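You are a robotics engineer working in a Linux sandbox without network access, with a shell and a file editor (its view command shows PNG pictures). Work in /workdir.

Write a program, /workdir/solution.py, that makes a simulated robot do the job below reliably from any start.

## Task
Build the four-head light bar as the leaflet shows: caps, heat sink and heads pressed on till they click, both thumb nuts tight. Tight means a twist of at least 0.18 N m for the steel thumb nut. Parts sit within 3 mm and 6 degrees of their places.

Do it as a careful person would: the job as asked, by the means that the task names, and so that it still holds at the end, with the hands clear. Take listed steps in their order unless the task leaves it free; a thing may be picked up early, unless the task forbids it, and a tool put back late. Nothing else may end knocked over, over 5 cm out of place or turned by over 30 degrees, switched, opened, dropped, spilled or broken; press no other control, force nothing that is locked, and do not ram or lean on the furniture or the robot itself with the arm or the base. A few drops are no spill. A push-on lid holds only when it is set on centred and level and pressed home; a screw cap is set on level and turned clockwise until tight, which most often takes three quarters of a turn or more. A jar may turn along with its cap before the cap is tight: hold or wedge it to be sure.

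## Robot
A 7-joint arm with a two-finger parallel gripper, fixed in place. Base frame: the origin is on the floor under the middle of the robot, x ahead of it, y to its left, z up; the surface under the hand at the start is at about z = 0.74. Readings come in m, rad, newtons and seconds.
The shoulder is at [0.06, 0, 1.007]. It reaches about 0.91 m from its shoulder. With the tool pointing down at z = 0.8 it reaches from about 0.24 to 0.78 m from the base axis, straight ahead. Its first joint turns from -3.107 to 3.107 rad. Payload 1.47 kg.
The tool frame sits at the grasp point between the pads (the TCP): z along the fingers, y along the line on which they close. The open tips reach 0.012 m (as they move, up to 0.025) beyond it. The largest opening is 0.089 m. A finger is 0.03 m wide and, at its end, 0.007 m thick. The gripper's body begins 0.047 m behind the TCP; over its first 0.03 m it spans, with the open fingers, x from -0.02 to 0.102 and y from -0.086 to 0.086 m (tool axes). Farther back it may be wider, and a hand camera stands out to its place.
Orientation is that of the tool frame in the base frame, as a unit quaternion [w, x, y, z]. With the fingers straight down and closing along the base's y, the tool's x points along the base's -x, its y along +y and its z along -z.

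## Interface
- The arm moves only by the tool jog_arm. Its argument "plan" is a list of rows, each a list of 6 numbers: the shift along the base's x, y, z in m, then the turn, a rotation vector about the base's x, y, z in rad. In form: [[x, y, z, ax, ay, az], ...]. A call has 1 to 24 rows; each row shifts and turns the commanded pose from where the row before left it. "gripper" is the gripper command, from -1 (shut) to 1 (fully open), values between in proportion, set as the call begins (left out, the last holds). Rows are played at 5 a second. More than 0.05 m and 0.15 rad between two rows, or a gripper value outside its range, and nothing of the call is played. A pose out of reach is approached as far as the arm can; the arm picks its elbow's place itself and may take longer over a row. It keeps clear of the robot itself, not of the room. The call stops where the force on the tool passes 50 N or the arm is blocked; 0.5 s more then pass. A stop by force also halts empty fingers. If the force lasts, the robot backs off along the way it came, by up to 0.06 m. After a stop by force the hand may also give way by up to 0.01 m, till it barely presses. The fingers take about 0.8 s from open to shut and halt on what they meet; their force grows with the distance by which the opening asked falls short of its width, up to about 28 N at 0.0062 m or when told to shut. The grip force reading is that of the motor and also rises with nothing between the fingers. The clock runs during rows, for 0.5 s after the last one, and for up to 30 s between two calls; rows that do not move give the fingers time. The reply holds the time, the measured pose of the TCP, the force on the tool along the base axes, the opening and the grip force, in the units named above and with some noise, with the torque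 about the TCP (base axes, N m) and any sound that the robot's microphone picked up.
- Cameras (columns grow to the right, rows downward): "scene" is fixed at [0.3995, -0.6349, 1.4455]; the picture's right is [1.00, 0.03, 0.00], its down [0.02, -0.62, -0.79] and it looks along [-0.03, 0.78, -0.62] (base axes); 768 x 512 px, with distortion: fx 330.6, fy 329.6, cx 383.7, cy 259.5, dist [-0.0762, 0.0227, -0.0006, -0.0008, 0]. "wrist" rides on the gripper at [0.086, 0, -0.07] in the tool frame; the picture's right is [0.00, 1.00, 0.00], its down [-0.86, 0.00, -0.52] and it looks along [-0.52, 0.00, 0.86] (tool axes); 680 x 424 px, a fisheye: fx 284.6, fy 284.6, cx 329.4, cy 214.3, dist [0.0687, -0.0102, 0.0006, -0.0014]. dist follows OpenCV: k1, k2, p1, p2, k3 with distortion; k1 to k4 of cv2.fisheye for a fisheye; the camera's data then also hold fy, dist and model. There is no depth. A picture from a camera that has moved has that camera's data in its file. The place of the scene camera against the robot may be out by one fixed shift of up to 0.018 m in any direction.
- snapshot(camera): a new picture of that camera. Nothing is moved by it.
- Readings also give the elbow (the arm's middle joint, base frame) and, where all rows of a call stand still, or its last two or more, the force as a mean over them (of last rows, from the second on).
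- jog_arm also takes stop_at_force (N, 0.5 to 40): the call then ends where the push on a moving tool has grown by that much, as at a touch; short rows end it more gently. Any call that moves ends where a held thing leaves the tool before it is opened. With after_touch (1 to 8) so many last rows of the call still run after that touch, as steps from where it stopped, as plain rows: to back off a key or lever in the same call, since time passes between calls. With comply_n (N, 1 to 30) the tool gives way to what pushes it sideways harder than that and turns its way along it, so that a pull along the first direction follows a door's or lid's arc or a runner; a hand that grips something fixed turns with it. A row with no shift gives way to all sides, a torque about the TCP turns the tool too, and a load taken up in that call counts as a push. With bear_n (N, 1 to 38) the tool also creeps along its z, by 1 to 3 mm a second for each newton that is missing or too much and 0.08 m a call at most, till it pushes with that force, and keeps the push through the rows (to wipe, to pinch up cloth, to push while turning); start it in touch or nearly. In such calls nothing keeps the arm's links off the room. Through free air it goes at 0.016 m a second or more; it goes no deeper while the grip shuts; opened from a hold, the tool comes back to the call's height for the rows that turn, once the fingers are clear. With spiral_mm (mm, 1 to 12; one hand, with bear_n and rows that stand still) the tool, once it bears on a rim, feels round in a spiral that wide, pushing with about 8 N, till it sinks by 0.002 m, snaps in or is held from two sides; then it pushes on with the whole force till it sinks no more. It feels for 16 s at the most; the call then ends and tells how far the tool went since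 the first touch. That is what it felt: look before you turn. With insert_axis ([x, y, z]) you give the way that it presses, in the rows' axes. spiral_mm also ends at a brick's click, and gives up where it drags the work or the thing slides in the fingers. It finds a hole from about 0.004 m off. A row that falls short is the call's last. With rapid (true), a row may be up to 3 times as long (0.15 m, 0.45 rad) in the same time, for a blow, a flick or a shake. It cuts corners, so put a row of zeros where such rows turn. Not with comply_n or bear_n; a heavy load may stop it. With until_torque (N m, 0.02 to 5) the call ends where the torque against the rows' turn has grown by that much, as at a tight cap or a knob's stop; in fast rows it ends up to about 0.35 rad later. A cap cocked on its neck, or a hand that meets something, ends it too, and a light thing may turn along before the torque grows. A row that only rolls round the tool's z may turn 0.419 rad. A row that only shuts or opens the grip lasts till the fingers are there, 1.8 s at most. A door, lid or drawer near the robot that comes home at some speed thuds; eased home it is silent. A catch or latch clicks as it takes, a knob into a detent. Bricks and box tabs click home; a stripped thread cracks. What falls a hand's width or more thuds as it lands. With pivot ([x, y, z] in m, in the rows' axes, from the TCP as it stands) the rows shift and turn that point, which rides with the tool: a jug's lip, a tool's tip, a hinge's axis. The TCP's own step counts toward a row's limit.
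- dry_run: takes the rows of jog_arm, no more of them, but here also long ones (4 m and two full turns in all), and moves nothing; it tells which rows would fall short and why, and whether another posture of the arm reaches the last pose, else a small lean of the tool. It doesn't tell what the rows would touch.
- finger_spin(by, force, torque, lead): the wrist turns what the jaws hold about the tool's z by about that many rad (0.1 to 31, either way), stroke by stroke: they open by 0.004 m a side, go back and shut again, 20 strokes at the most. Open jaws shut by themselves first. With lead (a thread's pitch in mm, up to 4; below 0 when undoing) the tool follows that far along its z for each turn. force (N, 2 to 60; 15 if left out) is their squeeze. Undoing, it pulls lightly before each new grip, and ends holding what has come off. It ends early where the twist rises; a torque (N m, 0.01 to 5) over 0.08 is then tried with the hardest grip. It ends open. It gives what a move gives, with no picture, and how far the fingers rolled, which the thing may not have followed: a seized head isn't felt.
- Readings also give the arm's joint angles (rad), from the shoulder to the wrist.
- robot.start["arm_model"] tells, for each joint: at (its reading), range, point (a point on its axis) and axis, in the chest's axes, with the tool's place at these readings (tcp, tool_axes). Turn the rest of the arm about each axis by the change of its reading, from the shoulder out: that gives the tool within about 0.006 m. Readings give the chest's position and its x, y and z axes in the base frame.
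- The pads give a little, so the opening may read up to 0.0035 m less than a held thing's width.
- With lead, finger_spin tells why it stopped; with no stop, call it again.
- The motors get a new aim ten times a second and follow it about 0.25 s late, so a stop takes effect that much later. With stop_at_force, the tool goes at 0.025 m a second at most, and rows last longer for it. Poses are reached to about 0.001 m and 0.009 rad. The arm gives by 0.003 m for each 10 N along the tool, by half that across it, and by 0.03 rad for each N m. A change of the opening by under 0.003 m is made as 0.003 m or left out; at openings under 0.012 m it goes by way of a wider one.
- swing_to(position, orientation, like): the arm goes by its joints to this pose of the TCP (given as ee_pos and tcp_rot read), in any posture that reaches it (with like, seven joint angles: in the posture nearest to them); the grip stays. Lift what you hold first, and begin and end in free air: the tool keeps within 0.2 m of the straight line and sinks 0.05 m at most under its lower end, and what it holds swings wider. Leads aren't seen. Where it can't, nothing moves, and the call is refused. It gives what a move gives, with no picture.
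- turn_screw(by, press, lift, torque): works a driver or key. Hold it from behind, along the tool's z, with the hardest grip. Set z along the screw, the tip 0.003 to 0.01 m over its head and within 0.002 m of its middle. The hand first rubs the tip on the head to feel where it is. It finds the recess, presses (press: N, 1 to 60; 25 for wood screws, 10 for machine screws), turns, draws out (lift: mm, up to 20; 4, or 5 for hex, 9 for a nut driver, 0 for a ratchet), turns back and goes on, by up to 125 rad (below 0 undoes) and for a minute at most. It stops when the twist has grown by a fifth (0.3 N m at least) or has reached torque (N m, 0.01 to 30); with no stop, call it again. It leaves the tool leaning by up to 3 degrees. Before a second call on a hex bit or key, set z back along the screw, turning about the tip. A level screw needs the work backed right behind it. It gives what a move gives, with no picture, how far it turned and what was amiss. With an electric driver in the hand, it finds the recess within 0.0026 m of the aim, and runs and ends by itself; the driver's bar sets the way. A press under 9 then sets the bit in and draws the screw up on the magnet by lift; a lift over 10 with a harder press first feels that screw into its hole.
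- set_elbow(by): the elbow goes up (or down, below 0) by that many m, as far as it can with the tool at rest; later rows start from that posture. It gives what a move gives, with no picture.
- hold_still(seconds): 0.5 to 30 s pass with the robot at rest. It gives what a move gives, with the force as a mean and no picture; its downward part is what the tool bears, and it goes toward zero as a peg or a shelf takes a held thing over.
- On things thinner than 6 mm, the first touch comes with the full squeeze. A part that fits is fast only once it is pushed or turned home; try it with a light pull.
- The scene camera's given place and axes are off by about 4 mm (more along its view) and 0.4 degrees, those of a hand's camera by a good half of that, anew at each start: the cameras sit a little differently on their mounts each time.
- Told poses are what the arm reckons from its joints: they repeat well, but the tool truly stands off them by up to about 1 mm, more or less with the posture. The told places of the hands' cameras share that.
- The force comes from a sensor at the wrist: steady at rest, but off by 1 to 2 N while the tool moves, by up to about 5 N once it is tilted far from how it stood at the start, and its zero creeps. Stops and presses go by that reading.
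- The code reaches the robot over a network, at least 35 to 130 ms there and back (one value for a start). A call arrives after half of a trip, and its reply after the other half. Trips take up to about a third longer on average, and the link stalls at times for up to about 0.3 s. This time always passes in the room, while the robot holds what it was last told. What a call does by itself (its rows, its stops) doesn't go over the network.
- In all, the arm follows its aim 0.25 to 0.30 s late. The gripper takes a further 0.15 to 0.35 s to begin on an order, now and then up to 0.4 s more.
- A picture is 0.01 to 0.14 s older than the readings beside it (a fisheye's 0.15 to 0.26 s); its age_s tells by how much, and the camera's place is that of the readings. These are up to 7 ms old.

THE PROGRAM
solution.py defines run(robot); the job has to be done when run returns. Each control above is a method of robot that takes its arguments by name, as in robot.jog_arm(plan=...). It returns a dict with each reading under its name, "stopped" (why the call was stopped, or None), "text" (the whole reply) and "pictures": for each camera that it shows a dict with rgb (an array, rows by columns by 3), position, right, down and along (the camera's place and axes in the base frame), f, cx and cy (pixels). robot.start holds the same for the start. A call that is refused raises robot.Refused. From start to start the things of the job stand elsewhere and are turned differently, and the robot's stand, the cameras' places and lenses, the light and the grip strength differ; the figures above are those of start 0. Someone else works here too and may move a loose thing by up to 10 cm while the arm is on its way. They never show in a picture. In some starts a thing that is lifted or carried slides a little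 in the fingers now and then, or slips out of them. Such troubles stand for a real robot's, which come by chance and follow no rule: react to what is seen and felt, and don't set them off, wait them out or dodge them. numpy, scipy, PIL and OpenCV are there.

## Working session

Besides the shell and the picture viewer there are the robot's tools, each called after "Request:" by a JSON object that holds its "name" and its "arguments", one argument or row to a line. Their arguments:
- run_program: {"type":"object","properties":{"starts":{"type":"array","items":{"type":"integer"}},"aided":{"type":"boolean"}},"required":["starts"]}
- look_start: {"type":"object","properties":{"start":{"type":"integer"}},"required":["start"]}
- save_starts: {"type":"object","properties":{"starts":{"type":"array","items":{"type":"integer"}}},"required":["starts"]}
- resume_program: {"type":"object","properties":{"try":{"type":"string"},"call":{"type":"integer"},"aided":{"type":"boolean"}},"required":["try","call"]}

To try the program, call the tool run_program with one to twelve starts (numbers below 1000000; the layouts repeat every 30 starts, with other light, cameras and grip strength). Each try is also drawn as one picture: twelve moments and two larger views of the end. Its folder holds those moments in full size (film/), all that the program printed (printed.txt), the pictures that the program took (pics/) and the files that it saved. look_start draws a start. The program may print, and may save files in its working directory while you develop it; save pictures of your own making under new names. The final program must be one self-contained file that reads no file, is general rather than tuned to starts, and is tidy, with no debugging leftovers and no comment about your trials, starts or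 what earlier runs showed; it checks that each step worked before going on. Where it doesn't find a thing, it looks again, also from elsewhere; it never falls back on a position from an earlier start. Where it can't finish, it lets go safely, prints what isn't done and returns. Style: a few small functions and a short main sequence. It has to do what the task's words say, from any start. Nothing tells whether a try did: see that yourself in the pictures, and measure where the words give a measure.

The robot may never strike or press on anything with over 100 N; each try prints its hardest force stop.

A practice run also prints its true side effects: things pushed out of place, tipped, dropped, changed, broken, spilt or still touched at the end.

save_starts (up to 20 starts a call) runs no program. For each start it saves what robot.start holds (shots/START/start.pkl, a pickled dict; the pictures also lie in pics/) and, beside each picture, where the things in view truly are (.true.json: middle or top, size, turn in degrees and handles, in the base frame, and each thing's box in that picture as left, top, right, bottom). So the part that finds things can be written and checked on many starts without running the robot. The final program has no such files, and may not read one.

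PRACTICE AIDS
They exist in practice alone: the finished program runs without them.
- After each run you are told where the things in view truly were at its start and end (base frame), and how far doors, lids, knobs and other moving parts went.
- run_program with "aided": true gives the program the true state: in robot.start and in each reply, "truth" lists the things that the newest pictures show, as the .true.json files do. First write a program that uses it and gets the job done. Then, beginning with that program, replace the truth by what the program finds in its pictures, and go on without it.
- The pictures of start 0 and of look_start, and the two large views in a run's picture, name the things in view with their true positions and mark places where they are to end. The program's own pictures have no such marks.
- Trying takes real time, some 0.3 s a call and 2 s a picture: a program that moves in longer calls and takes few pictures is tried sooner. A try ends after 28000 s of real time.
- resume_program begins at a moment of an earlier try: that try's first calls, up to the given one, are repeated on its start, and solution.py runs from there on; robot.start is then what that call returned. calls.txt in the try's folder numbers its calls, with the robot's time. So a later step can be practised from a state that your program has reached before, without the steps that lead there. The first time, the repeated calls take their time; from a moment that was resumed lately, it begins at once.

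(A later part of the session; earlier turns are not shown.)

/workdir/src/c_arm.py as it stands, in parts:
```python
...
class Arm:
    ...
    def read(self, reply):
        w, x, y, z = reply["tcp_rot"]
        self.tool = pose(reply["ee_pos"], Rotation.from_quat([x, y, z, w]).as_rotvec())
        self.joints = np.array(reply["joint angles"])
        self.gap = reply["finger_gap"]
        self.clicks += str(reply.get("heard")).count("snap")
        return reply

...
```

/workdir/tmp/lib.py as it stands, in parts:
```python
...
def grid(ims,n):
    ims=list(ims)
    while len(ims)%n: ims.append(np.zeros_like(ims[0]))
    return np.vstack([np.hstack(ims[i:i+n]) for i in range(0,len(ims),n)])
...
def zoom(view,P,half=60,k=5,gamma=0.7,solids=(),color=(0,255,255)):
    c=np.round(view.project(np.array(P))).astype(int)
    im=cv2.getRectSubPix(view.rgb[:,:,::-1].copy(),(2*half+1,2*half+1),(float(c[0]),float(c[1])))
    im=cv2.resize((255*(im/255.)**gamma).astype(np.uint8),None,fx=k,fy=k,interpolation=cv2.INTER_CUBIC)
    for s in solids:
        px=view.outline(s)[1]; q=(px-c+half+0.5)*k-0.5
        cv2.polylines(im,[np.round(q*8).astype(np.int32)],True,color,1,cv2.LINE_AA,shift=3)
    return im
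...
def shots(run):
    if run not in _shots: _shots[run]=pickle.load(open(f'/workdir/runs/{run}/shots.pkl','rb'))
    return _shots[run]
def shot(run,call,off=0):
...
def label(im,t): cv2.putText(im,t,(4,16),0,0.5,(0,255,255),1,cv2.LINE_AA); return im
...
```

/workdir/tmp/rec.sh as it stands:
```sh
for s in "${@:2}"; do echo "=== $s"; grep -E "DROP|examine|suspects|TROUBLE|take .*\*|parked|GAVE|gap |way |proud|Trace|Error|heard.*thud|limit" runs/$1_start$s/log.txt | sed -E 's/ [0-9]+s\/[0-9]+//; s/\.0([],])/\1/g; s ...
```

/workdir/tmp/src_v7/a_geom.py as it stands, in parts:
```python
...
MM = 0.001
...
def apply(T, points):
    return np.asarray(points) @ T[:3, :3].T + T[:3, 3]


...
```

```bash
cd /workdir; bash tmp/rec.sh 025 261 | head -40; bash tmp/rec.sh 025 262 | sed -n '/DROP heat sink wall/,$p' | head -24;  bash tmp/rec.sh 025 267 | sed -n '/DROP heat sink strip/,$p' | head -20; ls runs/025_start261 | head -20
```

```text
=== 261
#62 proud motor 0.339 clicks 0
#78 parked at [-354.82,90.4,0.3,1.95,0]
#113 proud motor 0.239 clicks 0
#123 DROP heat sink gap [-59.72,-70.7] tip * fall 25.4
#140 examine heat sink [-60,-71,10] [(0.2,[-61,-70,16],56,*)] 
#224 suspects heat sink [(0.39,[-181,39,99]),(0.31,[171,-33,52]),(0.3,[-145,38,52]),(0.28,[-220,46,95])]
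#233 examine heat sink [-181,39,50] [(0.16,[-186,42,92],171,*)] 
#242 examine heat sink [171,-33,50] [(0.26,[169,-24,57],173,*)] 
#251 examine heat sink [-145,38,50] [(0.24,[-144,40,52],153,*)] 
#260 examine heat sink [-220,46,95] [(0.23,[-225,38,94],175,*)] 
#260 take heat sink* [169.67,-24.87,65.64,-3.02,0.12] w 70 play 0 lean 0 skew 0 cost 1.4 rest [3.94,1.25,0.03] slack 0 DRAG
#286 examine heat sink [48,-94,10] [(-0.23,[52,-101,22],172,*)] 
#295 examine heat sink [109,-59,10] [(0.01,[100,-26,81],159,*)] 
#304 examine heat sink [169,-24,50] [(0.26,[164,-25,51],170,*)] 
#304 take heat sink* [165.51,-25.8,59.83,0.2,0.18] w 0 play 0 lean 0 skew 0 cost 0.541 rest [4.43,1.1,0.03] slack 0 DRAG
#330 examine heat sink [156,-34,50] [(0.33,[167,-26,52],175,*)] 
#339 examine heat sink [160,-29,50] [(0.29,[167,-25,52],174,*)] 
#348 examine heat sink [164,-25,50] [(0.27,[165,-25,49],174,*)] 
#348 TROUBLE the heat sink didn't stay where it was put
#432 suspects heat sink [(0.32,[-177,26,50]),(0.3,[174,-24,51]),(0.29,[-113,39,80]),(0.29,[-204,-19,97])]
#441 examine heat sink [-177,26,50] [(0.29,[-184,38,101],163,*)] 
#450 examine heat sink [174,-24,50] [(0.26,[163,-25,50],170,*)] 
#459 examine heat sink [-113,39,80] [(0.22,[-98,42,85],179,*)] 
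#468 examine heat sink [-204,-19,95] [(0.19,[-212,-18,100],142,*)] 
#468 take heat sink* [-186.87,37.69,109.21,-3.09,0.3] w 24 play 8 lean 0 skew 0 cost 5.89 rest [4.06,1.25,0.03] slack 0 
#477 gap 0
#478 TROUBLE the fingers didn't get hold of the heat sink
#548 examine heat sink [-184,38,50] [(0.18,[-187,42,97],175,*)] 
#572 suspects heat sink [(0.26,[-184,27,96]),(0.25,[-177,-21,55]),(0.24,[-149,39,50]),(0.24,[196,35,98])]
#581 examine heat sink [-184,27,50] [(0.23,[-187,39,99],173,*)] 
#590 examine heat sink [-177,-21,50] [(0.25,[-170,-27,50],173,*)] 
#599 examine heat sink [-149,39,50] [(0.18,[-152,35,52],147,*)] 
#608 examine heat sink [196,35,95] [(0.25,[217,36,97],159,*)] 
#608 take heat sink* [-169.42,-26.23,58.75,-1.55,0.13] w 0 play 0 lean 0 skew 0 cost 1.21 rest [4.56,1.2,0.03] slack 0 DRAG
#634 examine heat sink [-170,-117,16] [(-0.34,[-215,-119,35],121,*)] 
#643 examine heat sink [-170,-72,10] [(0.01,[-159,-29,56],47,*)] 
#652 examine heat sink [-170,-27,50] [(0.25,[-171,-26,48],176,*)] 
#652 TROUBLE the heat sink didn't stay where it was put
#736 suspects heat sink [(0.35,[-180,39,99]),(0.34,[-31,-22,49]),(0.29,[221,30,97]),(0.29,[174,-28,52])]
#510 DROP heat sink wall [141.64,-64.46] tip * fall 7.17
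#526 examine heat sink [141,-65,10] [(0.15,[140,-29,50],176,*)] 
#610 suspects heat sink [(0.33,[220,36,97]),(0.3,[177,35,55]),(0.3,[33,38,50]),(0.3,[-51,39,50])]
#619 examine heat sink [220,36,95] [(0.35,[216,38,98],162,*)] 
#628 examine heat sink [177,35,50] [(0.26,[171,39,47],160,*)] 
#637 examine heat sink [33,38,50] [(0.2,[52,35,58],154,*)] 
#646 examine heat sink [-51,39,50] [(0.17,[-47,34,56],146,*)] 
#646 take heat sink* [213.86,36.95,105.98,1.64,0.32] w 24 play 8 lean 0 skew 0 cost 5.73 rest [3.62,1.2,0.03] slack 0 
#655 gap 0
#656 TROUBLE the fingers didn't get hold of the heat sink
#726 examine heat sink [216,38,95] [(0.33,[217,37,96],159,*)] 
#750 suspects heat sink [(0.39,[181,38,100]),(0.37,[220,36,95]),(0.31,[-155,-24,55]),(0.3,[177,-20,54])]
#759 examine heat sink [181,38,50] [(0.27,[171,40,50],158,*)] 
#768 examine heat sink [220,36,95] [(0.33,[216,37,98],160,*)] 
#777 examine heat sink [-155,-24,50] [(0.29,[-172,-26,52],158,*)] 
#786 examine heat sink [177,-20,50] [(0.25,[166,-24,53],168,*)] 
#786 take heat sink* [-171.56,-29.4,60.39,0.05,0.38] w 0 play 0 lean -0.15 skew 0 cost 1.44 rest [4.14,0.85,0.03] slack 0 DRAG
#812 examine heat sink [-149,-82,10] [(0.08,[-156,-38,55],115,*)] 
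#821 examine heat sink [-161,-54,10] [(0.25,[-174,-31,51],161,*)] 
#830 examine heat sink [-172,-26,50] [(0.31,[-168,-28,49],173,*)] 
#830 TROUBLE the heat sink didn't stay where it was put
#914 suspects heat sink [(0.35,[220,34,96]),(0.29,[20,36,57]),(0.29,[-173,-26,51]),(0.29,[-173,24,49])]
#923 examine heat sink [220,34,95] [(0.33,[217,37,95],160,*)] 
#932 examine heat sink [20,36,50] [(0.19,[12,22,57],132,*)] 
#481 DROP heat sink strip [-174.14,-100.4] tip - fall 3.01
#496 examine heat sink [-174,-100,16] [(0.2,[-175,-98,14],179,*)] 
#580 suspects heat sink [(0.31,[181,39,99]),(0.29,[37,34,57]),(0.27,[175,-21,54]),(0.26,[-177,-92,16])]
#589 examine heat sink [181,39,50] [(0.3,[171,39,50],164,*)] 
#598 examine heat sink [37,34,50] [(0.23,[56,34,55],150,*)] 
#607 examine heat sink [175,-21,50] [(0.22,[166,-23,55],169,*)] 
#616 examine heat sink [-177,-92,16] [(0.2,[-176,-97,19],32,*)] 
#616 take heat sink* [168.49,38.82,58.44,1.55,0.28] w 24 play 8.5 lean 0 skew -0.8 cost 13.9 rest [5.04,1.3,0.04] slack 13 
#623 gap 0
#624 TROUBLE the fingers didn't get hold of the heat sink
#694 examine heat sink [171,39,50] [(0.27,[173,43,52],161,*)] 
#718 suspects heat sink [(0.39,[220,36,94]),(0.39,[182,35,102]),(0.35,[176,-19,56]),(0.32,[-164,36,51])]
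#727 examine heat sink [220,36,95] [(0.31,[217,37,98],163,*)] 
#736 examine heat sink [182,35,50] [(0.32,[170,39,52],166,*)] 
#745 examine heat sink [176,-19,50] [(0.23,[166,-24,53],169,*)] 
#754 examine heat sink [-164,36,50] [(0.25,[-145,31,57],122,*)] 
#754 take heat sink* [214.17,36.85,106.62,1.59,0.3] w 24 play 8 lean 0 skew 0 cost 5.84 rest [3.63,1.2,0.04] slack 0 
#762 gap 0
#763 TROUBLE the fingers didn't get hold of the heat sink
#833 examine heat sink [217,37,95] [(0.31,[217,38,97],161,*)] 
calls.log
calls.txt
film
film.png
log.txt
pics
printed.txt
shots.pkl
solution.py
start.pkl
state_39.pkl
```

```bash
cd /workdir; cat src/d_models.py; cat src/e_find.py
```

```text
# ---------------------------------------------------------------- the kit
# Sizes are in mm. A part's frame has its origin under its middle. The bar's x runs along it and
# its y toward its back.

@dataclass(frozen=True)
class Grip:
    """Ways to hold a part. The yaw is the side that the hand's camera is on."""
    width: float
    tip: float = 0              # the fingers' lowest corner over the part's foot
    yaws: tuple = (0,)
    leans: tuple = (0,)
    shifts: tuple = (0,)        # of the fingers toward the camera's side
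    skews: tuple = (0,)         # turns by which closing fingers bring the part square to them
    play: float = 7             # room for each finger as it comes down
    corner: float = 12          # how far toward their lower corner leaning fingers hold it
    slack: float = 0            # how much wider it is for as long as it stays askew
    drags: bool = False         # the finger tips don't close on it, but bear on its top

    def pose(self, yaw, lean=0.0, shift=0.0):
        """The tool's pose in the part's frame."""
        along = min(self.corner, 40 * abs(lean))
        height = self.tip + (15 - along) * abs(math.sin(lean))
        return (upright((0, 0, 0), yaw) @ pointing_down((MM * shift, 0, MM * height), 0, lean)
                @ pose((MM * along * np.sign(lean), 0, -tip_depth(self.width * MM))))

    @property
    def points(self):
        return hand_points(self.width * MM, self.play * MM)

    @property
    def open_gap(self):
        return (self.width + 2 * self.play) * MM


@dataclass
class Seat:
    """Where parts of a kind go on the bar, with the heights of their foot on the way in."""
    places: list
    rim: float                  # it touches nothing above this
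    entered: float              # it is in its guides below this
    home: float
    press: tuple = None         # the opening with which finger tips press on it, and its height there
    yaw: float = 0.0
    clicks: bool = False
    thread: float = 0.0         # how much further it is screwed down


@dataclass(eq=False)
class Kind:
    """A sort of thing."""
    name: str
    solids: list
    look: list
    face: list = ()             # the flat shapes that it shows from above
    period: float = 0.0         # the turn after which it looks the same; 0 if it is round
    seat: Seat = None
    grips: list = ()            # in which it can be fitted
    other_grips: list = ()      # in which it can be put somewhere handier
    shape: list = ()            # its solids in more detail, each with how light it is
    core: np.ndarray = None     # the solid by which it can be held however it lies, if not its first
    reaches: tuple = (5, 3, 2)  # how many pixels away its edges are sought, round by round
    stuff: str = "part"

    def __post_init__(self):
        corners = np.vstack(self.solids)
        self.middle = (corners.min(0) + corners.max(0)) / 2
        self.size = norm(np.ptp(corners, axis=0))
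        self.core = self.solids[0] if self.core is None else self.core


@dataclass(eq=False)
class Thing:
    kind: Kind
    pose: np.ndarray
    astray: bool = False        # it isn't known to stand upright on the bench

    @property
    def solids(self):
        return [apply(self.pose, solid) for solid in self.kind.solids]

    @property
    def middle(self):
        return apply(self.pose, self.kind.middle)


def solids_of(things):
    return [solid for thing in things for solid in thing.solids]


def turns(count, first=0.0):
    return tuple(first + TURN * i / count for i in range(count))


BENCH_Z = 0.74
PLATE_TOP, BLOCK_TOP, POST_TOP, STUD_TOP, SCREW_TOP = 40.0, 85.0, 104.5, 79.0, 102.0
POSTS = [(x, 0) for x in (-155.3, -51.8, 51.8, 155.3)]
BAYS = [(x, 0) for x in (-103.55, 103.55)]
STUDS = [(x, y) for x, _ in BAYS for y in (37.0, -37.0)]
SCREWS = [(x, 0) for x in (-208.0, 208.0)]
LEANS = (0, 0.15, -0.15, 0.3, -0.3, 0.45, -0.45, 0.6, 0.7, 0.8, 0.9, 1.0)
SKEWS = (0.3, -0.3, 0.55, -0.55)
ANY = turns(24)

POST_SOLIDS = [box(13.2, 13.2, PLATE_TOP, POST_TOP, *at, bevel=1) for at in POSTS]
DARK_SOLIDS = (POST_SOLIDS + [cylinder(29.2, PLATE_TOP, 45.8, *at) for at in POSTS]
               + [box(44.3, 100.6, PLATE_TOP, BLOCK_TOP, x, bevel=1.5) for x in (-212.5, 212.5)])
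FLANGE = [(sx * x, sy * y) for x, y in ((46, 8), (26, 22)) for sx in (-1, 1) for sy in (-1, 1)]
CONNECTORS = [box(8, 56, 1.6, 12.3, x) for x in (-21, 21)]
RED_BLOCK = box(18, 8, 1.6, 11.4, -8, 36)
CAPACITORS = box(22, 9, 1.6, 12, 9.5, -35)
PINS = [(5.5 * i, 5.5 * j) for i in range(-2, 3) for j in range(-2, 3)]
FAN = box(39, 39, 52.5, 71.5)
SLATS = [box(2.1, 29.6, 71, 71.6, 5.2 * i - 13) for i in range(6)]

BAR = Kind("bar",
           [box(470, 102, 0, PLATE_TOP), *DARK_SOLIDS,
            *[cylinder(3.5, PLATE_TOP, STUD_TOP, *at, sides=6) for at in STUDS],
            *[cylinder(6, BLOCK_TOP, SCREW_TOP, *at, sides=8) for at in SCREWS]],
           [Patch("dark", DARK_SOLIDS)])

STRIP = Kind("peg strip", [box(160, 36, 0, 6), *[cylinder(3, 6, 15, x, sides=6) for x in (-60, -20, 20, 60)]],
             [Patch("brown", [box(160, 36, 0, 6)])], [box(160, 36, 6, 6)], TURN / 2, stuff="wood")

LEAFLET = Kind("leaflet", [box(420, 200 - 10 * i, 0, 22 + 17.3 * i, y=100 + 5 * i) for i in range(15)],
               [Patch("bright", [np.vstack([box(420, 0, 4.5, 4.5), box(420, 0, 261.7, 261.7, y=148.5)])])],
               [box(420, 140, 4, 4, y=70)], TURN)

SLEEVE = Kind("sleeve", [cylinder(15, 0, 27.5)],
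              [Patch("bright", [cylinder(14.9, 0, 27.4)]), Patch("dark", [cylinder(4, 27.4, 27.4)])],
              [cylinder(15, 27, 27)], 0,
              Seat(STUDS, rim=79.5, entered=75, home=40, press=(7, 27.5)),
              [Grip(15, 13, ANY), Grip(15, 13, ANY, shifts=(0, 9, -9), play=3.5)],
              [Grip(15, 10, ANY, LEANS), Grip(15, 19, ANY, LEANS, play=4, corner=15)],
              [(cylinder(14.9, 0, 27.4), 1), (cylinder(4, -0.1, 27.5), 0.4)])

MOTOR = Kind("motor", [box(48, 42, 0, 27.5), prism(FLANGE, 27.5, 30), cylinder(13, 30, 34.6)],
             [Patch("bright", [prism(FLANGE, 30, 30)]),
              Patch("dark", [cylinder(4.2, 30, 30, x) for x in (-37, 37)]
                    + [cylinder(5.3, 30.1, 30.1, x, y) for x in (-18, 18) for y in (-15, 15)])],
             [prism(FLANGE, 30, 30)], TURN / 2,
             Seat(BAYS, rim=52, entered=47.5, home=40.2, press=(0, 34.6), yaw=TURN / 4),
             [Grip(44, 23, turns(2), play=6)],
             [Grip(44, 14, turns(2), LEANS), Grip(13, 29.5, ANY, LEANS, play=5, corner=15),
              Grip(44, 14, turns(2), LEANS, skews=SKEWS, play=20)],
             [(box(47.5, 42, 0, 5.3), 1), (box(46, 40, 5.3, 21), 0.7), (box(47.5, 42, 21, 26), 1),
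              (prism(FLANGE, 27.5, 30), 1), (cylinder(13, 30, 34.6), 1),
              (cylinder(25, 29, 30.1), 0.6), *[(cylinder(4.2, 27.4, 30.1, x), 0.3) for x in (-37, 37)]],
             core=box(49.5, 44, 0, 34.6))

CAP = Kind("cap", [cylinder(14, 0, 13.5)], [Patch("blue", [cylinder(13.7, 0, 11.9)])],
           [cylinder(14, 9, 9)], 0,
           Seat(STUDS, rim=79.5, entered=75, home=70, press=(0, 13.5), clicks=True),
           [Grip(14, 4, ANY), Grip(14, 4, ANY, shifts=(0, 9, -9), play=3.5)],
           [Grip(14, 2, ANY, LEANS, corner=14), Grip(14, 7, ANY, LEANS, play=3.5, corner=15)],
           [(np.vstack([cylinder(13.8, 0, 11.6), cylinder(9.5, 13.5, 13.5)]), 1),
            (cylinder(4.5, -0.1, 5), 0.3)])

BOARD = Kind("board", [box(50, 88, 0, 1.6), box(30, 30, 1.6, 8), RED_BLOCK, CAPACITORS, *CONNECTORS],
             [Patch("red", [RED_BLOCK], weight=5),
              Patch("bright", CONNECTORS, [RED_BLOCK, CAPACITORS]),
              Patch("dark", [box(24.5, 24.5, 8, 8)], CONNECTORS),
              Patch("dark", [box(50, 87.6, 0, 1.6)], [RED_BLOCK, CAPACITORS, *CONNECTORS])],
             [box(50, 56, 8, 8), CAPACITORS], TURN,
             Seat([(0, 0)], rim=56, entered=49.3, home=47.7, press=(0, 8)),
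             [Grip(50, 3, (TURN / 4,), shifts=(-22,))],
             [Grip(50, 2.2, turns(2, TURN / 4), LEANS),
              Grip(0, 9, ANY, LEANS, play=0, corner=15, drags=True)],
             [(box(50, 87.6, 0, 1.6), 0.35), (box(30, 30, 1.6, 8), 0.5), (RED_BLOCK, 0.6),
              *[(connector, 1) for connector in CONNECTORS]],
             core=box(50, 56, 0, 12.3))

SINK = Kind("heat sink", [box(24, 24, 0, 17.5)],
            [Patch("bright", [box(1.9, 1.9, 17.3, 17.3, *at) for at in PINS])],
            [box(24, 24, 8, 8)], TURN / 4,
            Seat([(0, 0)], rim=56.5, entered=54.5, home=52, press=(0, 17.5), clicks=True),
            [Grip(24, 10.5, turns(4)), Grip(24, 10.5, turns(4), shifts=(0, 8, -8), play=3.5)],
            [Grip(24, 2, turns(4), LEANS), Grip(24, 8, turns(4), LEANS, skews=SKEWS, play=9)],
            [(box(24, 24, 0, 3), 0.8), *[(box(2, 2, 3, 17.3, *at), 1) for at in PINS]],
            reaches=(3, 2, 2))

COVER = Kind("cover", [box(470, 111, 0, 52.5), FAN],
             [Patch("grey", [box(469.5, 110.8, 52.5, 52.5)]),
              Patch("dark", [cylinder(22.5, 52.5, 52.5, *at) for at in POSTS], [FAN]),
              Patch("bright", SLATS)],
             [box(470, 111, 52.5, 52.5)], TURN / 2,
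             Seat([(0, 0)], rim=87, entered=41, home=36.3, press=(0, 71.5)),
             [Grip(39, 55.5, turns(2, TURN / 4), tuple(np.arange(14) / 10))], [],
             [(box(470, 111, 0, 52.5), 0.3), (FAN, 0.3), *[(slat, 1) for slat in SLATS],
              *[(cylinder(22.5, 50, 52.6, *at), 0.1) for at in POSTS]])

NUT = Kind("thumb nut", [cylinder(26.5, 0, 14.7)],
           [Patch("bright", [cylinder(26.2, 14.7, 14.7)]), Patch("dark", [cylinder(6.1, 14.7, 14.7)])],
           [cylinder(26, 14.7, 14.7)], 0,
           Seat(SCREWS, rim=102.5, entered=98.5, home=96, press=(0, 14.7), thread=6.3),
           [Grip(25.5, 4, ANY), Grip(25.5, 4, ANY, shifts=(0, 8, -8), play=3.5)],
           [Grip(25.5, 2, ANY, LEANS, corner=14), Grip(25.5, 8, ANY, LEANS, play=3.5, corner=15)],
           [(cylinder(26, 3.7, 14.7), 1), (cylinder(15, 0, 3.7), 1), (cylinder(6.1, -0.1, 14.8), 0.2)])

HEAD = Kind("head", [box(50, 50, 0, 44), cylinder(46, 44, 50)],
            [Patch("dark", [box(49.6, 49.6, 0, 43.5, bevel=1), cylinder(46, 43.5, 47.5)]),
             Patch("bright", [cylinder(39.4, 46.4, 46.4)])],
            [box(50, 50, 43, 43)], TURN / 4,
            Seat(POSTS, rim=105.5, entered=101, home=92.2, press=(0, 50), clicks=True),
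            [Grip(50, 22, turns(4)), Grip(50, 22, turns(4), play=3.5)],
            [Grip(50, 18, turns(4), LEANS), Grip(50, 18, turns(4), LEANS, skews=SKEWS, play=18)],
            [(box(49.8, 49.8, 0, 43.5), 0.3), (cylinder(46, 43.5, 47.5), 0.3),
             (cylinder(39.4, 45, 47.6), 1), (box(16, 16, -0.1, 5), 0.2)],
            core=box(50, 50, 0, 50))

PARTS = (SLEEVE, MOTOR, CAP, BOARD, SINK, COVER, NUT, HEAD)     # in the leaflet's order
SMALL_PARTS = [kind for kind in PARTS if kind is not COVER]
SCENERY = (LEAFLET, STRIP)


# ---------------------------------------------------------------- finding things

AREA = np.array([(-0.68, -0.26), (0.68, 0.46)])     # the part of the bench round the bar


def nudged(T, x, frame):
    """T shifted by x[:3] and turned by x[3:6], both in the given frame."""
    return frame @ pose(x[:3], x[3:6]) @ inverse(frame) @ T


def fit(views, look, T, spread, reaches, frame=None):
    """Move T till the model's outline lies on the pictures' edges. Also gives the share that does.

    spread tells how far T is likely to be off along and about the axes of frame (else level ones)."""
    frame = pose(T[:3, 3]) if frame is None else frame
    spread = np.r_[np.maximum(spread, 1e-7), 0.3]
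    for reach in reaches:
        edges = [find_edges(view, look, T, reach) for view in views]
        strength = np.concatenate([e.strength for e in edges])
        if len(strength) < 12:
            return T, 0.0

        def misses(x):
            return np.concatenate([e.misses(nudged(T, x, frame), x[6]) for e in edges])

        x = solve(misses, strength, spread, max(0.8, reach / 2))
        weights = np.concatenate([e.weight for e in edges])
        share = np.average(strength * (np.abs(misses(x)) < 0.9), weights=weights)
        T = nudged(T, x, frame)
    return T, share


def calibrate(views, bar, mount):
    """The bar's pose and the camera's true seat on the hand, from pictures of the bar."""
    spread = np.r_[[0.004] * 3, 1e-7, 1e-7, 0.01, [0.003] * 3, [0.005] * 3, 0.3]
    for reach in (8, 5, 3, 2, 2):
        edges = [find_edges(view, BAR.look, bar, reach) for view in views]

        def misses(x):
            for view in views:
                view.remount(mount @ pose(x[6:9], x[9:12]))
            return np.concatenate([e.misses(nudged(bar, x, bar), x[12]) for e in edges])

        x = solve(misses, np.concatenate([e.strength for e in edges]), spread, max(0.8, reach / 2))
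        misses(x)
        bar, mount = nudged(bar, x, bar), mount @ pose(x[6:9], x[9:12])
    return bar, mount


class Chart:
    """A level grid of square cells, on which pictures are laid out as seen from above."""

    def __init__(self, frame, area, cell):
        self.frame, self.low, self.cell = frame, np.array(area[0]), cell
        x, y = np.meshgrid(*[np.arange(a + 1.5 * cell, b, 4 * cell) for a, b in zip(*area)])
        self.nodes = apply(frame, np.stack([x, y, 0 * x], -1))

    def spread(self, values):
        return cv2.resize(values.astype(np.float32), None, fx=4, fy=4)

    def lay(self, view, image, height):
        """The image at that height over the chart, with NaN where the picture doesn't show it."""
        return cv2.remap(np.where(view.free, image, np.nan).astype(np.float32),
                         self.spread(view.project(self.nodes + height * UP)), None,
                         cv2.INTER_LINEAR, borderValue=np.nan)

    def filled(self, views, stuff, height):
        """From 0 to 1 for each cell: how well the pictures agree that something is at that height."""
        bare = [1 - self.lay(view, view.stuff[stuff], height).astype(np.float16) for view in views]

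        def weights():
            for view, seen in zip(views, bare):
                yield np.isfinite(seen) * self.spread(view.clarity(self.nodes + height * UP))

        best, total, usual, most = reduce(np.maximum, weights()) + 1e-9, 1e-9, 0, 0
        for seen, weight in zip(map(np.nan_to_num, bare), weights()):
            total, usual = total + weight, usual + seen * weight
            most = np.maximum(most, seen * np.minimum(1, 4 * weight / best))
        return 1 - (usual / total + np.maximum(usual / total, most)) / 2

    def place(self, row, column, yaw=0.0):
        return self.frame @ upright([*(self.low + self.cell * np.array([column, row])), 0], yaw)

    def stencil(self, solids, yaw, radius):
        """The solids' footprints, turned by yaw, on a square of cells round their origin."""
        half = math.ceil(radius / self.cell)
        out = np.zeros((2 * half + 1,) * 2, np.uint8)
        for solid in solids:
            corners = apply(upright((0, 0, 0), yaw), solid)[:, :2] / self.cell + half
            cv2.fillConvexPoly(out, cv2.convexHull(np.round(corners * 16).astype(np.int32)), 1, shift=4)
        return out.astype(np.float32)


class Relief:
    """How high some solids, grown by a margin, stand over the bench, in cells of 1 mm."""
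    LOW, SHAPE = np.array([-0.85, -0.35]), (1000, 1700)

    def __init__(self, bar, solids, margin=0.0):
        self.to_bar = inverse(bar)
        self.heights = np.zeros(self.SHAPE, np.float32)
        for solid in sorted((apply(self.to_bar, s) for s in solids), key=lambda s: s[:, 2].max()):
            ring = cv2.convexHull(np.round((solid[:, :2] - self.LOW) / MM).astype(np.int32))
            top = float(solid[:, 2].max() + min(margin / 4, 0.003))
            cv2.fillConvexPoly(self.heights, ring, top)
            cv2.polylines(self.heights, [ring], True, top, max(1, round(2 * margin / MM)))

    def cells(self, points):
        cells = np.round((apply(self.to_bar, points)[:, :2] - self.LOW) / MM).astype(int)
        return tuple(np.clip(cells[:, ::-1], 0, np.array(self.SHAPE) - 1).T)

    def gaps(self, points):
        """How far each point could sink before it meets something."""
        return np.asarray(points)[:, 2] + self.to_bar[2, 3] - self.heights[self.cells(points)]

    def room(self, points, low, high):
        """How far each point is from the nearest place whose height is not between these."""
        even = (low <= self.heights) & (self.heights <= high)
        return cv2.distanceTransform(even.astype(np.uint8), cv2.DIST_L2, 3)[self.cells(points)] * MM

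    def headroom(self, points):
        return float(self.gaps(points).min())

    def hides(self, point, eye):
        return self.headroom(np.linspace(point, eye, 100)) < 0


def spot_bar(view):
    """The bar's rough pose in an overview: a light plate with dark posts between dark blocks."""
    chart = Chart(upright((0, 0, BENCH_Z), 0), ((-0.2, -0.95), (1.15, 0.95)), 0.004)
    light = np.nan_to_num(np.log(chart.lay(view, view.channel("bright"), 0.045) + 20), nan=4.3)
    found = []
    for yaw in np.radians(np.arange(-180, 0, 2.5)):
        plate, dark, near = (chart.stencil(solids, yaw, 0.27) for solids in (
            [box(380, 100, 0, 0)], DARK_SOLIDS, [box(500, 130, 0, 0)]))
        pattern = plate * (1 - dark) - 2 * dark
        score = cv2.filter2D(light, -1, near * (pattern - pattern.sum() / near.sum()))
        found.append((score.max(), chart.place(*np.unravel_index(score.argmax(), score.shape), yaw)))
    rough = max(found, key=lambda f: f[0])[1]
    return fit([view], BAR.look, rough, [0.01, 0.01, 0.003, 0, 0, 0.05], (8, 5, 3, 2))


def radius_of(solids):
    return max(np.linalg.norm(solid[:, :2], axis=1).max() for solid in solids)


def footprints(views, kind, bar):
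    """Poses at which the pictures show this shape with bare bench round it, each with its score."""
    radius = radius_of(kind.face)
    chart = Chart(bar, AREA, 0.002 if radius < 0.06 else 0.004)
    filled = chart.filled(views, kind.stuff, kind.face[0][0, 2])
    best, best_yaw = np.zeros_like(filled), np.zeros_like(filled)
    for yaw in np.linspace(0, kind.period, int(kind.period * radius / chart.cell / 2) + 1, endpoint=False):
        inside = chart.stencil(kind.face, yaw, radius + 3 * chart.cell)
        around = cv2.dilate(inside, cv2.getStructuringElement(cv2.MORPH_ELLIPSE, (5, 5))) - inside
        score = cv2.filter2D(filled, -1, inside / inside.sum() - around / around.sum())
        best_yaw[score > best] = yaw
        best = np.maximum(best, score)
    peaks = np.argwhere((best > 0.35) & (best == ndimage.maximum_filter(best, int(radius / chart.cell) | 1)))
    return [(best[r, c], chart.place(r, c, best_yaw[r, c])) for r, c in peaks]


def refit(thing, views, reaches):
    """The thing as these pictures show it on its support, and the share of its outline that is seen."""
    turn = 0.003 / radius_of(thing.kind.solids) if thing.kind.period else 0
    T, share = fit(views, thing.kind.look, thing.pose, [0.003, 0.003, 0, 0, 0, turn], reaches)
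    return Thing(thing.kind, T), share


def overlap(a, b):
    """Whether the footprints of two things cover much of each other. Things may stand on the strip."""
    if (a.kind is STRIP) != (b.kind is STRIP):
        return False
    rings = [cv2.convexHull(np.vstack(t.solids)[:, :2].astype(np.float32) / np.float32(MM)) for t in (a, b)]
    return cv2.intersectConvexConvex(*rings)[0] > 0.3 * min(map(cv2.contourArea, rings))


def supported(thing, known):
    """The thing lifted onto the strip if it stands within its outline."""
    for strip in (other for other in known if other.kind is STRIP):
        x, y, _ = apply(inverse(strip.pose), thing.middle)
        if abs(x) < 0.08 and abs(y) < 0.018:
            return Thing(thing.kind, shifted(thing.pose, 0.006 * UP))
    return thing


def guesses(views, kind, bar, known):
    """Things of this kind that may be on the bench, each with how well the pictures bear it out."""
    relief = Relief(bar, solids_of(known))
    big, middle = radius_of(kind.face) > 0.06, kind.face[0].mean(0)
    ways = [pose()] + [turned_about(middle, math.pi * UP)] * (kind.period == TURN)
    for (score, T), way in itertools.product(footprints(views, kind, bar), ways):
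        thing = supported(Thing(kind, T @ way), known)
        top = apply(T, middle + 0.01 * UP)
        clear = [v for v in views if v.sees(top[None])[0] and not relief.hides(top, v.eye)]
        best = sorted(clear, key=lambda v: -v.clarity(top))[:5 if big else 3]
        if best and best[0].clarity(top) > 2 and not any(overlap(thing, other) for other in known):
            thing, share = refit(thing, best, (8, 5, 3, 2) if big else kind.reaches)
            thing.q = (round(float(score), 2), round(float(share), 2))  #DEV
            if share > 0.35 and score + share > 1.0:
                yield score + share, thing


def detect(views, bar, known):
    """The things that the pictures show on the bench, beside the known ones."""
    def wanted(kind):
        count = len(kind.seat.places) if kind.seat else 1
        return sum(thing.kind is kind for thing in known + found) < count

    found = []
    for kinds in ((COVER, *SCENERY), SMALL_PARTS):
        ranked = [guess for kind in filter(wanted, kinds)
                  for guess in guesses(views, kind, bar, known + found)]
        for _, thing in sorted(ranked, key=lambda guess: -guess[0]):
            if wanted(thing.kind) and not any(overlap(thing, other) for other in found):
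                found.append(thing)
    return found


def bench_outline(views, bar):
    """A convex outline, in the base frame, round all of the bench that the pictures show bare."""
    chart = Chart(bar, AREA, 0.004)
    bare = chart.filled(views, "part", 0) + chart.filled(views, "wood", 0) < 0.2
    cells = cv2.convexHull(np.argwhere(ndimage.binary_opening(bare, iterations=3)).astype(np.int32))
    return np.array([chart.place(*cell)[:2, 3] for cell in cells[:, 0]], np.float32)
```

```bash
cd /workdir; export OMP_NUM_THREADS=1 OPENBLAS_NUM_THREADS=1; cat > tmp/v2.py <<'E'
exec(open('/workdir/tmp/lib.py').read())
ims=[]
for run,call,P in (('025_start261',140,(-60,-71,8)),('025_start262',526,(141,-65,10)),('025_start267',496,(-174,-100,14)),('025_start265',485,(-82,-66,12))):
    ss=[s['call'] for s in shots(run) if s['call']<=call][-3:]
    for c in ss:
        v=shot(run,c); p=apply(v.bar,np.array(P)*MM)
        ims.append(label(zoom(v,p,half=65,k=3),f'{run} {c}'))
cv2.imwrite('/workdir/tmp/v2.png',grid(ims,3))
E
python tmp/v2.py; grep -n "examine" runs/025_start265/log.txt | sed -n '1,30p' | cut -c1-200
```

```text
30:#188 308s/687 examine heat sink [247.0, -151.0, 10.0] [(0.27, [247.0, -150.0, 9.0], 2, True), (0.75, [246.0, -151.0, 9.0], 0, False)] 
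39:#216 371s/815 examine heat sink [180.0, -6.0, 50.0] [(0.22, [174.0, -23.0, 55.0], 162, True)] 
49:#305 528s/1159 examine heat sink [-174.0, -15.0, 50.0] [(0.35, [-171.0, -27.0, 52.0], 172, True)] 
53:#330 588s/1420 examine heat sink [-195.0, -114.0, 10.0] [(-0.29, [-203.0, -99.0, 36.0], 168, True)] 
54:#339 615s/1507 examine heat sink [-183.0, -71.0, 10.0] [(0.22, [-172.0, -34.0, 53.0], 164, True)] 
55:#348 636s/1572 examine heat sink [-171.0, -27.0, 50.0] [(0.32, [-174.0, -28.0, 51.0], 163, True)] 
59:#372 697s/1802 examine heat sink [-185.0, -117.0, 16.0] [(-0.25, [-201.0, -102.0, 35.0], 176, True)] 
60:#381 720s/1886 examine heat sink [-179.0, -72.0, 10.0] [(0.2, [-170.0, -31.0, 52.0], 162, True)] 
61:#390 746s/1989 examine heat sink [-174.0, -28.0, 50.0] [(0.28, [-172.0, -28.0, 52.0], 171, True)] 
65:#416 807s/2282 examine heat sink [-149.0, -84.0, 10.0] [(0.01, [-138.0, -43.0, 53.0], 110, True)] 
66:#425 830s/2341 examine heat sink [-161.0, -56.0, 10.0] [(0.29, [-137.0, -43.0, 51.0], 3, True)] 
67:#434 854s/2426 examine heat sink [-172.0, -28.0, 50.0] [(0.28, [-172.0, -28.0, 51.0], 169, True)] 
73:#459 917s/2597 examine heat sink [-330.0, -109.0, 10.0] [(0.27, [-332.0, -110.0, 9.0], 2, True), (0.75, [-331.0, -110.0, 9.0], 0, False)] 
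80:#485 976s/2723 examine heat sink [-82.0, -66.0, 10.0] [(0.24, [-79.0, -66.0, 17.0], 98, True)] 
83:#578 1136s/3084 examine heat sink [-83.0, -72.0, 10.0] [(0.23, [-82.0, -66.0, 15.0], 106, True)] 
84:#587 1154s/3126 examine heat sink [220.0, 36.0, 95.0] [(0.28, [217.0, 37.0, 97.0], 162, True)] 
85:#596 1173s/3176 examine heat sink [-35.0, 37.0, 50.0] [(0.23, [-24.0, 28.0, 63.0], 131, True)] 
86:#605 1191s/3221 examine heat sink [176.0, 34.0, 50.0] [(0.35, [171.0, 30.0, 49.0], 165, True)] 
91:#630 1242s/3306 examine heat sink [151.0, 65.0, 10.0] [(0.16, [147.0, 37.0, 56.0], 127, True)] 
92:#639 1262s/3355 examine heat sink [161.0, 48.0, 50.0] [(0.24, [168.0, 39.0, 52.0], 154, True)] 
93:#648 1278s/3398 examine heat sink [171.0, 30.0, 50.0] [(0.29, [171.0, 30.0, 45.0], 164, True)] 
97:#741 1439s/3744 examine heat sink [-81.0, -69.0, 10.0] [(0.27, [-82.0, -69.0, 15.0], 111, True)] 
98:#750 1459s/3785 examine heat sink [205.0, 36.0, 95.0] [(0.29, [201.0, 35.0, 94.0], 178, True)] 
99:#759 1478s/3831 examine heat sink [176.0, 37.0, 50.0] [(0.32, [172.0, 30.0, 47.0], 164, True)] 
100:#768 1500s/3892 examine heat sink [152.0, 37.0, 50.0] [(0.17, [165.0, 33.0, 53.0], 155, True)] 
106:#848 1641s/4178 examine heat sink [201.0, 35.0, 95.0] [(0.31, [202.0, 36.0, 93.0], 177, True)] 
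108:#881 1717s/4396 examine heat sink [220.0, 34.0, 95.0] [(0.29, [217.0, 25.0, 98.0], 156, True)] 
109:#890 1739s/4434 examine heat sink [-176.0, 32.0, 50.0] [(0.22, [-173.0, 33.0, 49.0], 174, True)] 
110:#899 1763s/4473 examine heat sink [-177.0, -26.0, 50.0] [(0.32, [-174.0, -29.0, 51.0], 164, True)] 
111:#908 1786s/4511 examine heat sink [-39.0, 35.0, 50.0] [(0.22, [-12.0, 15.0, 57.0], 135, True)] 
```

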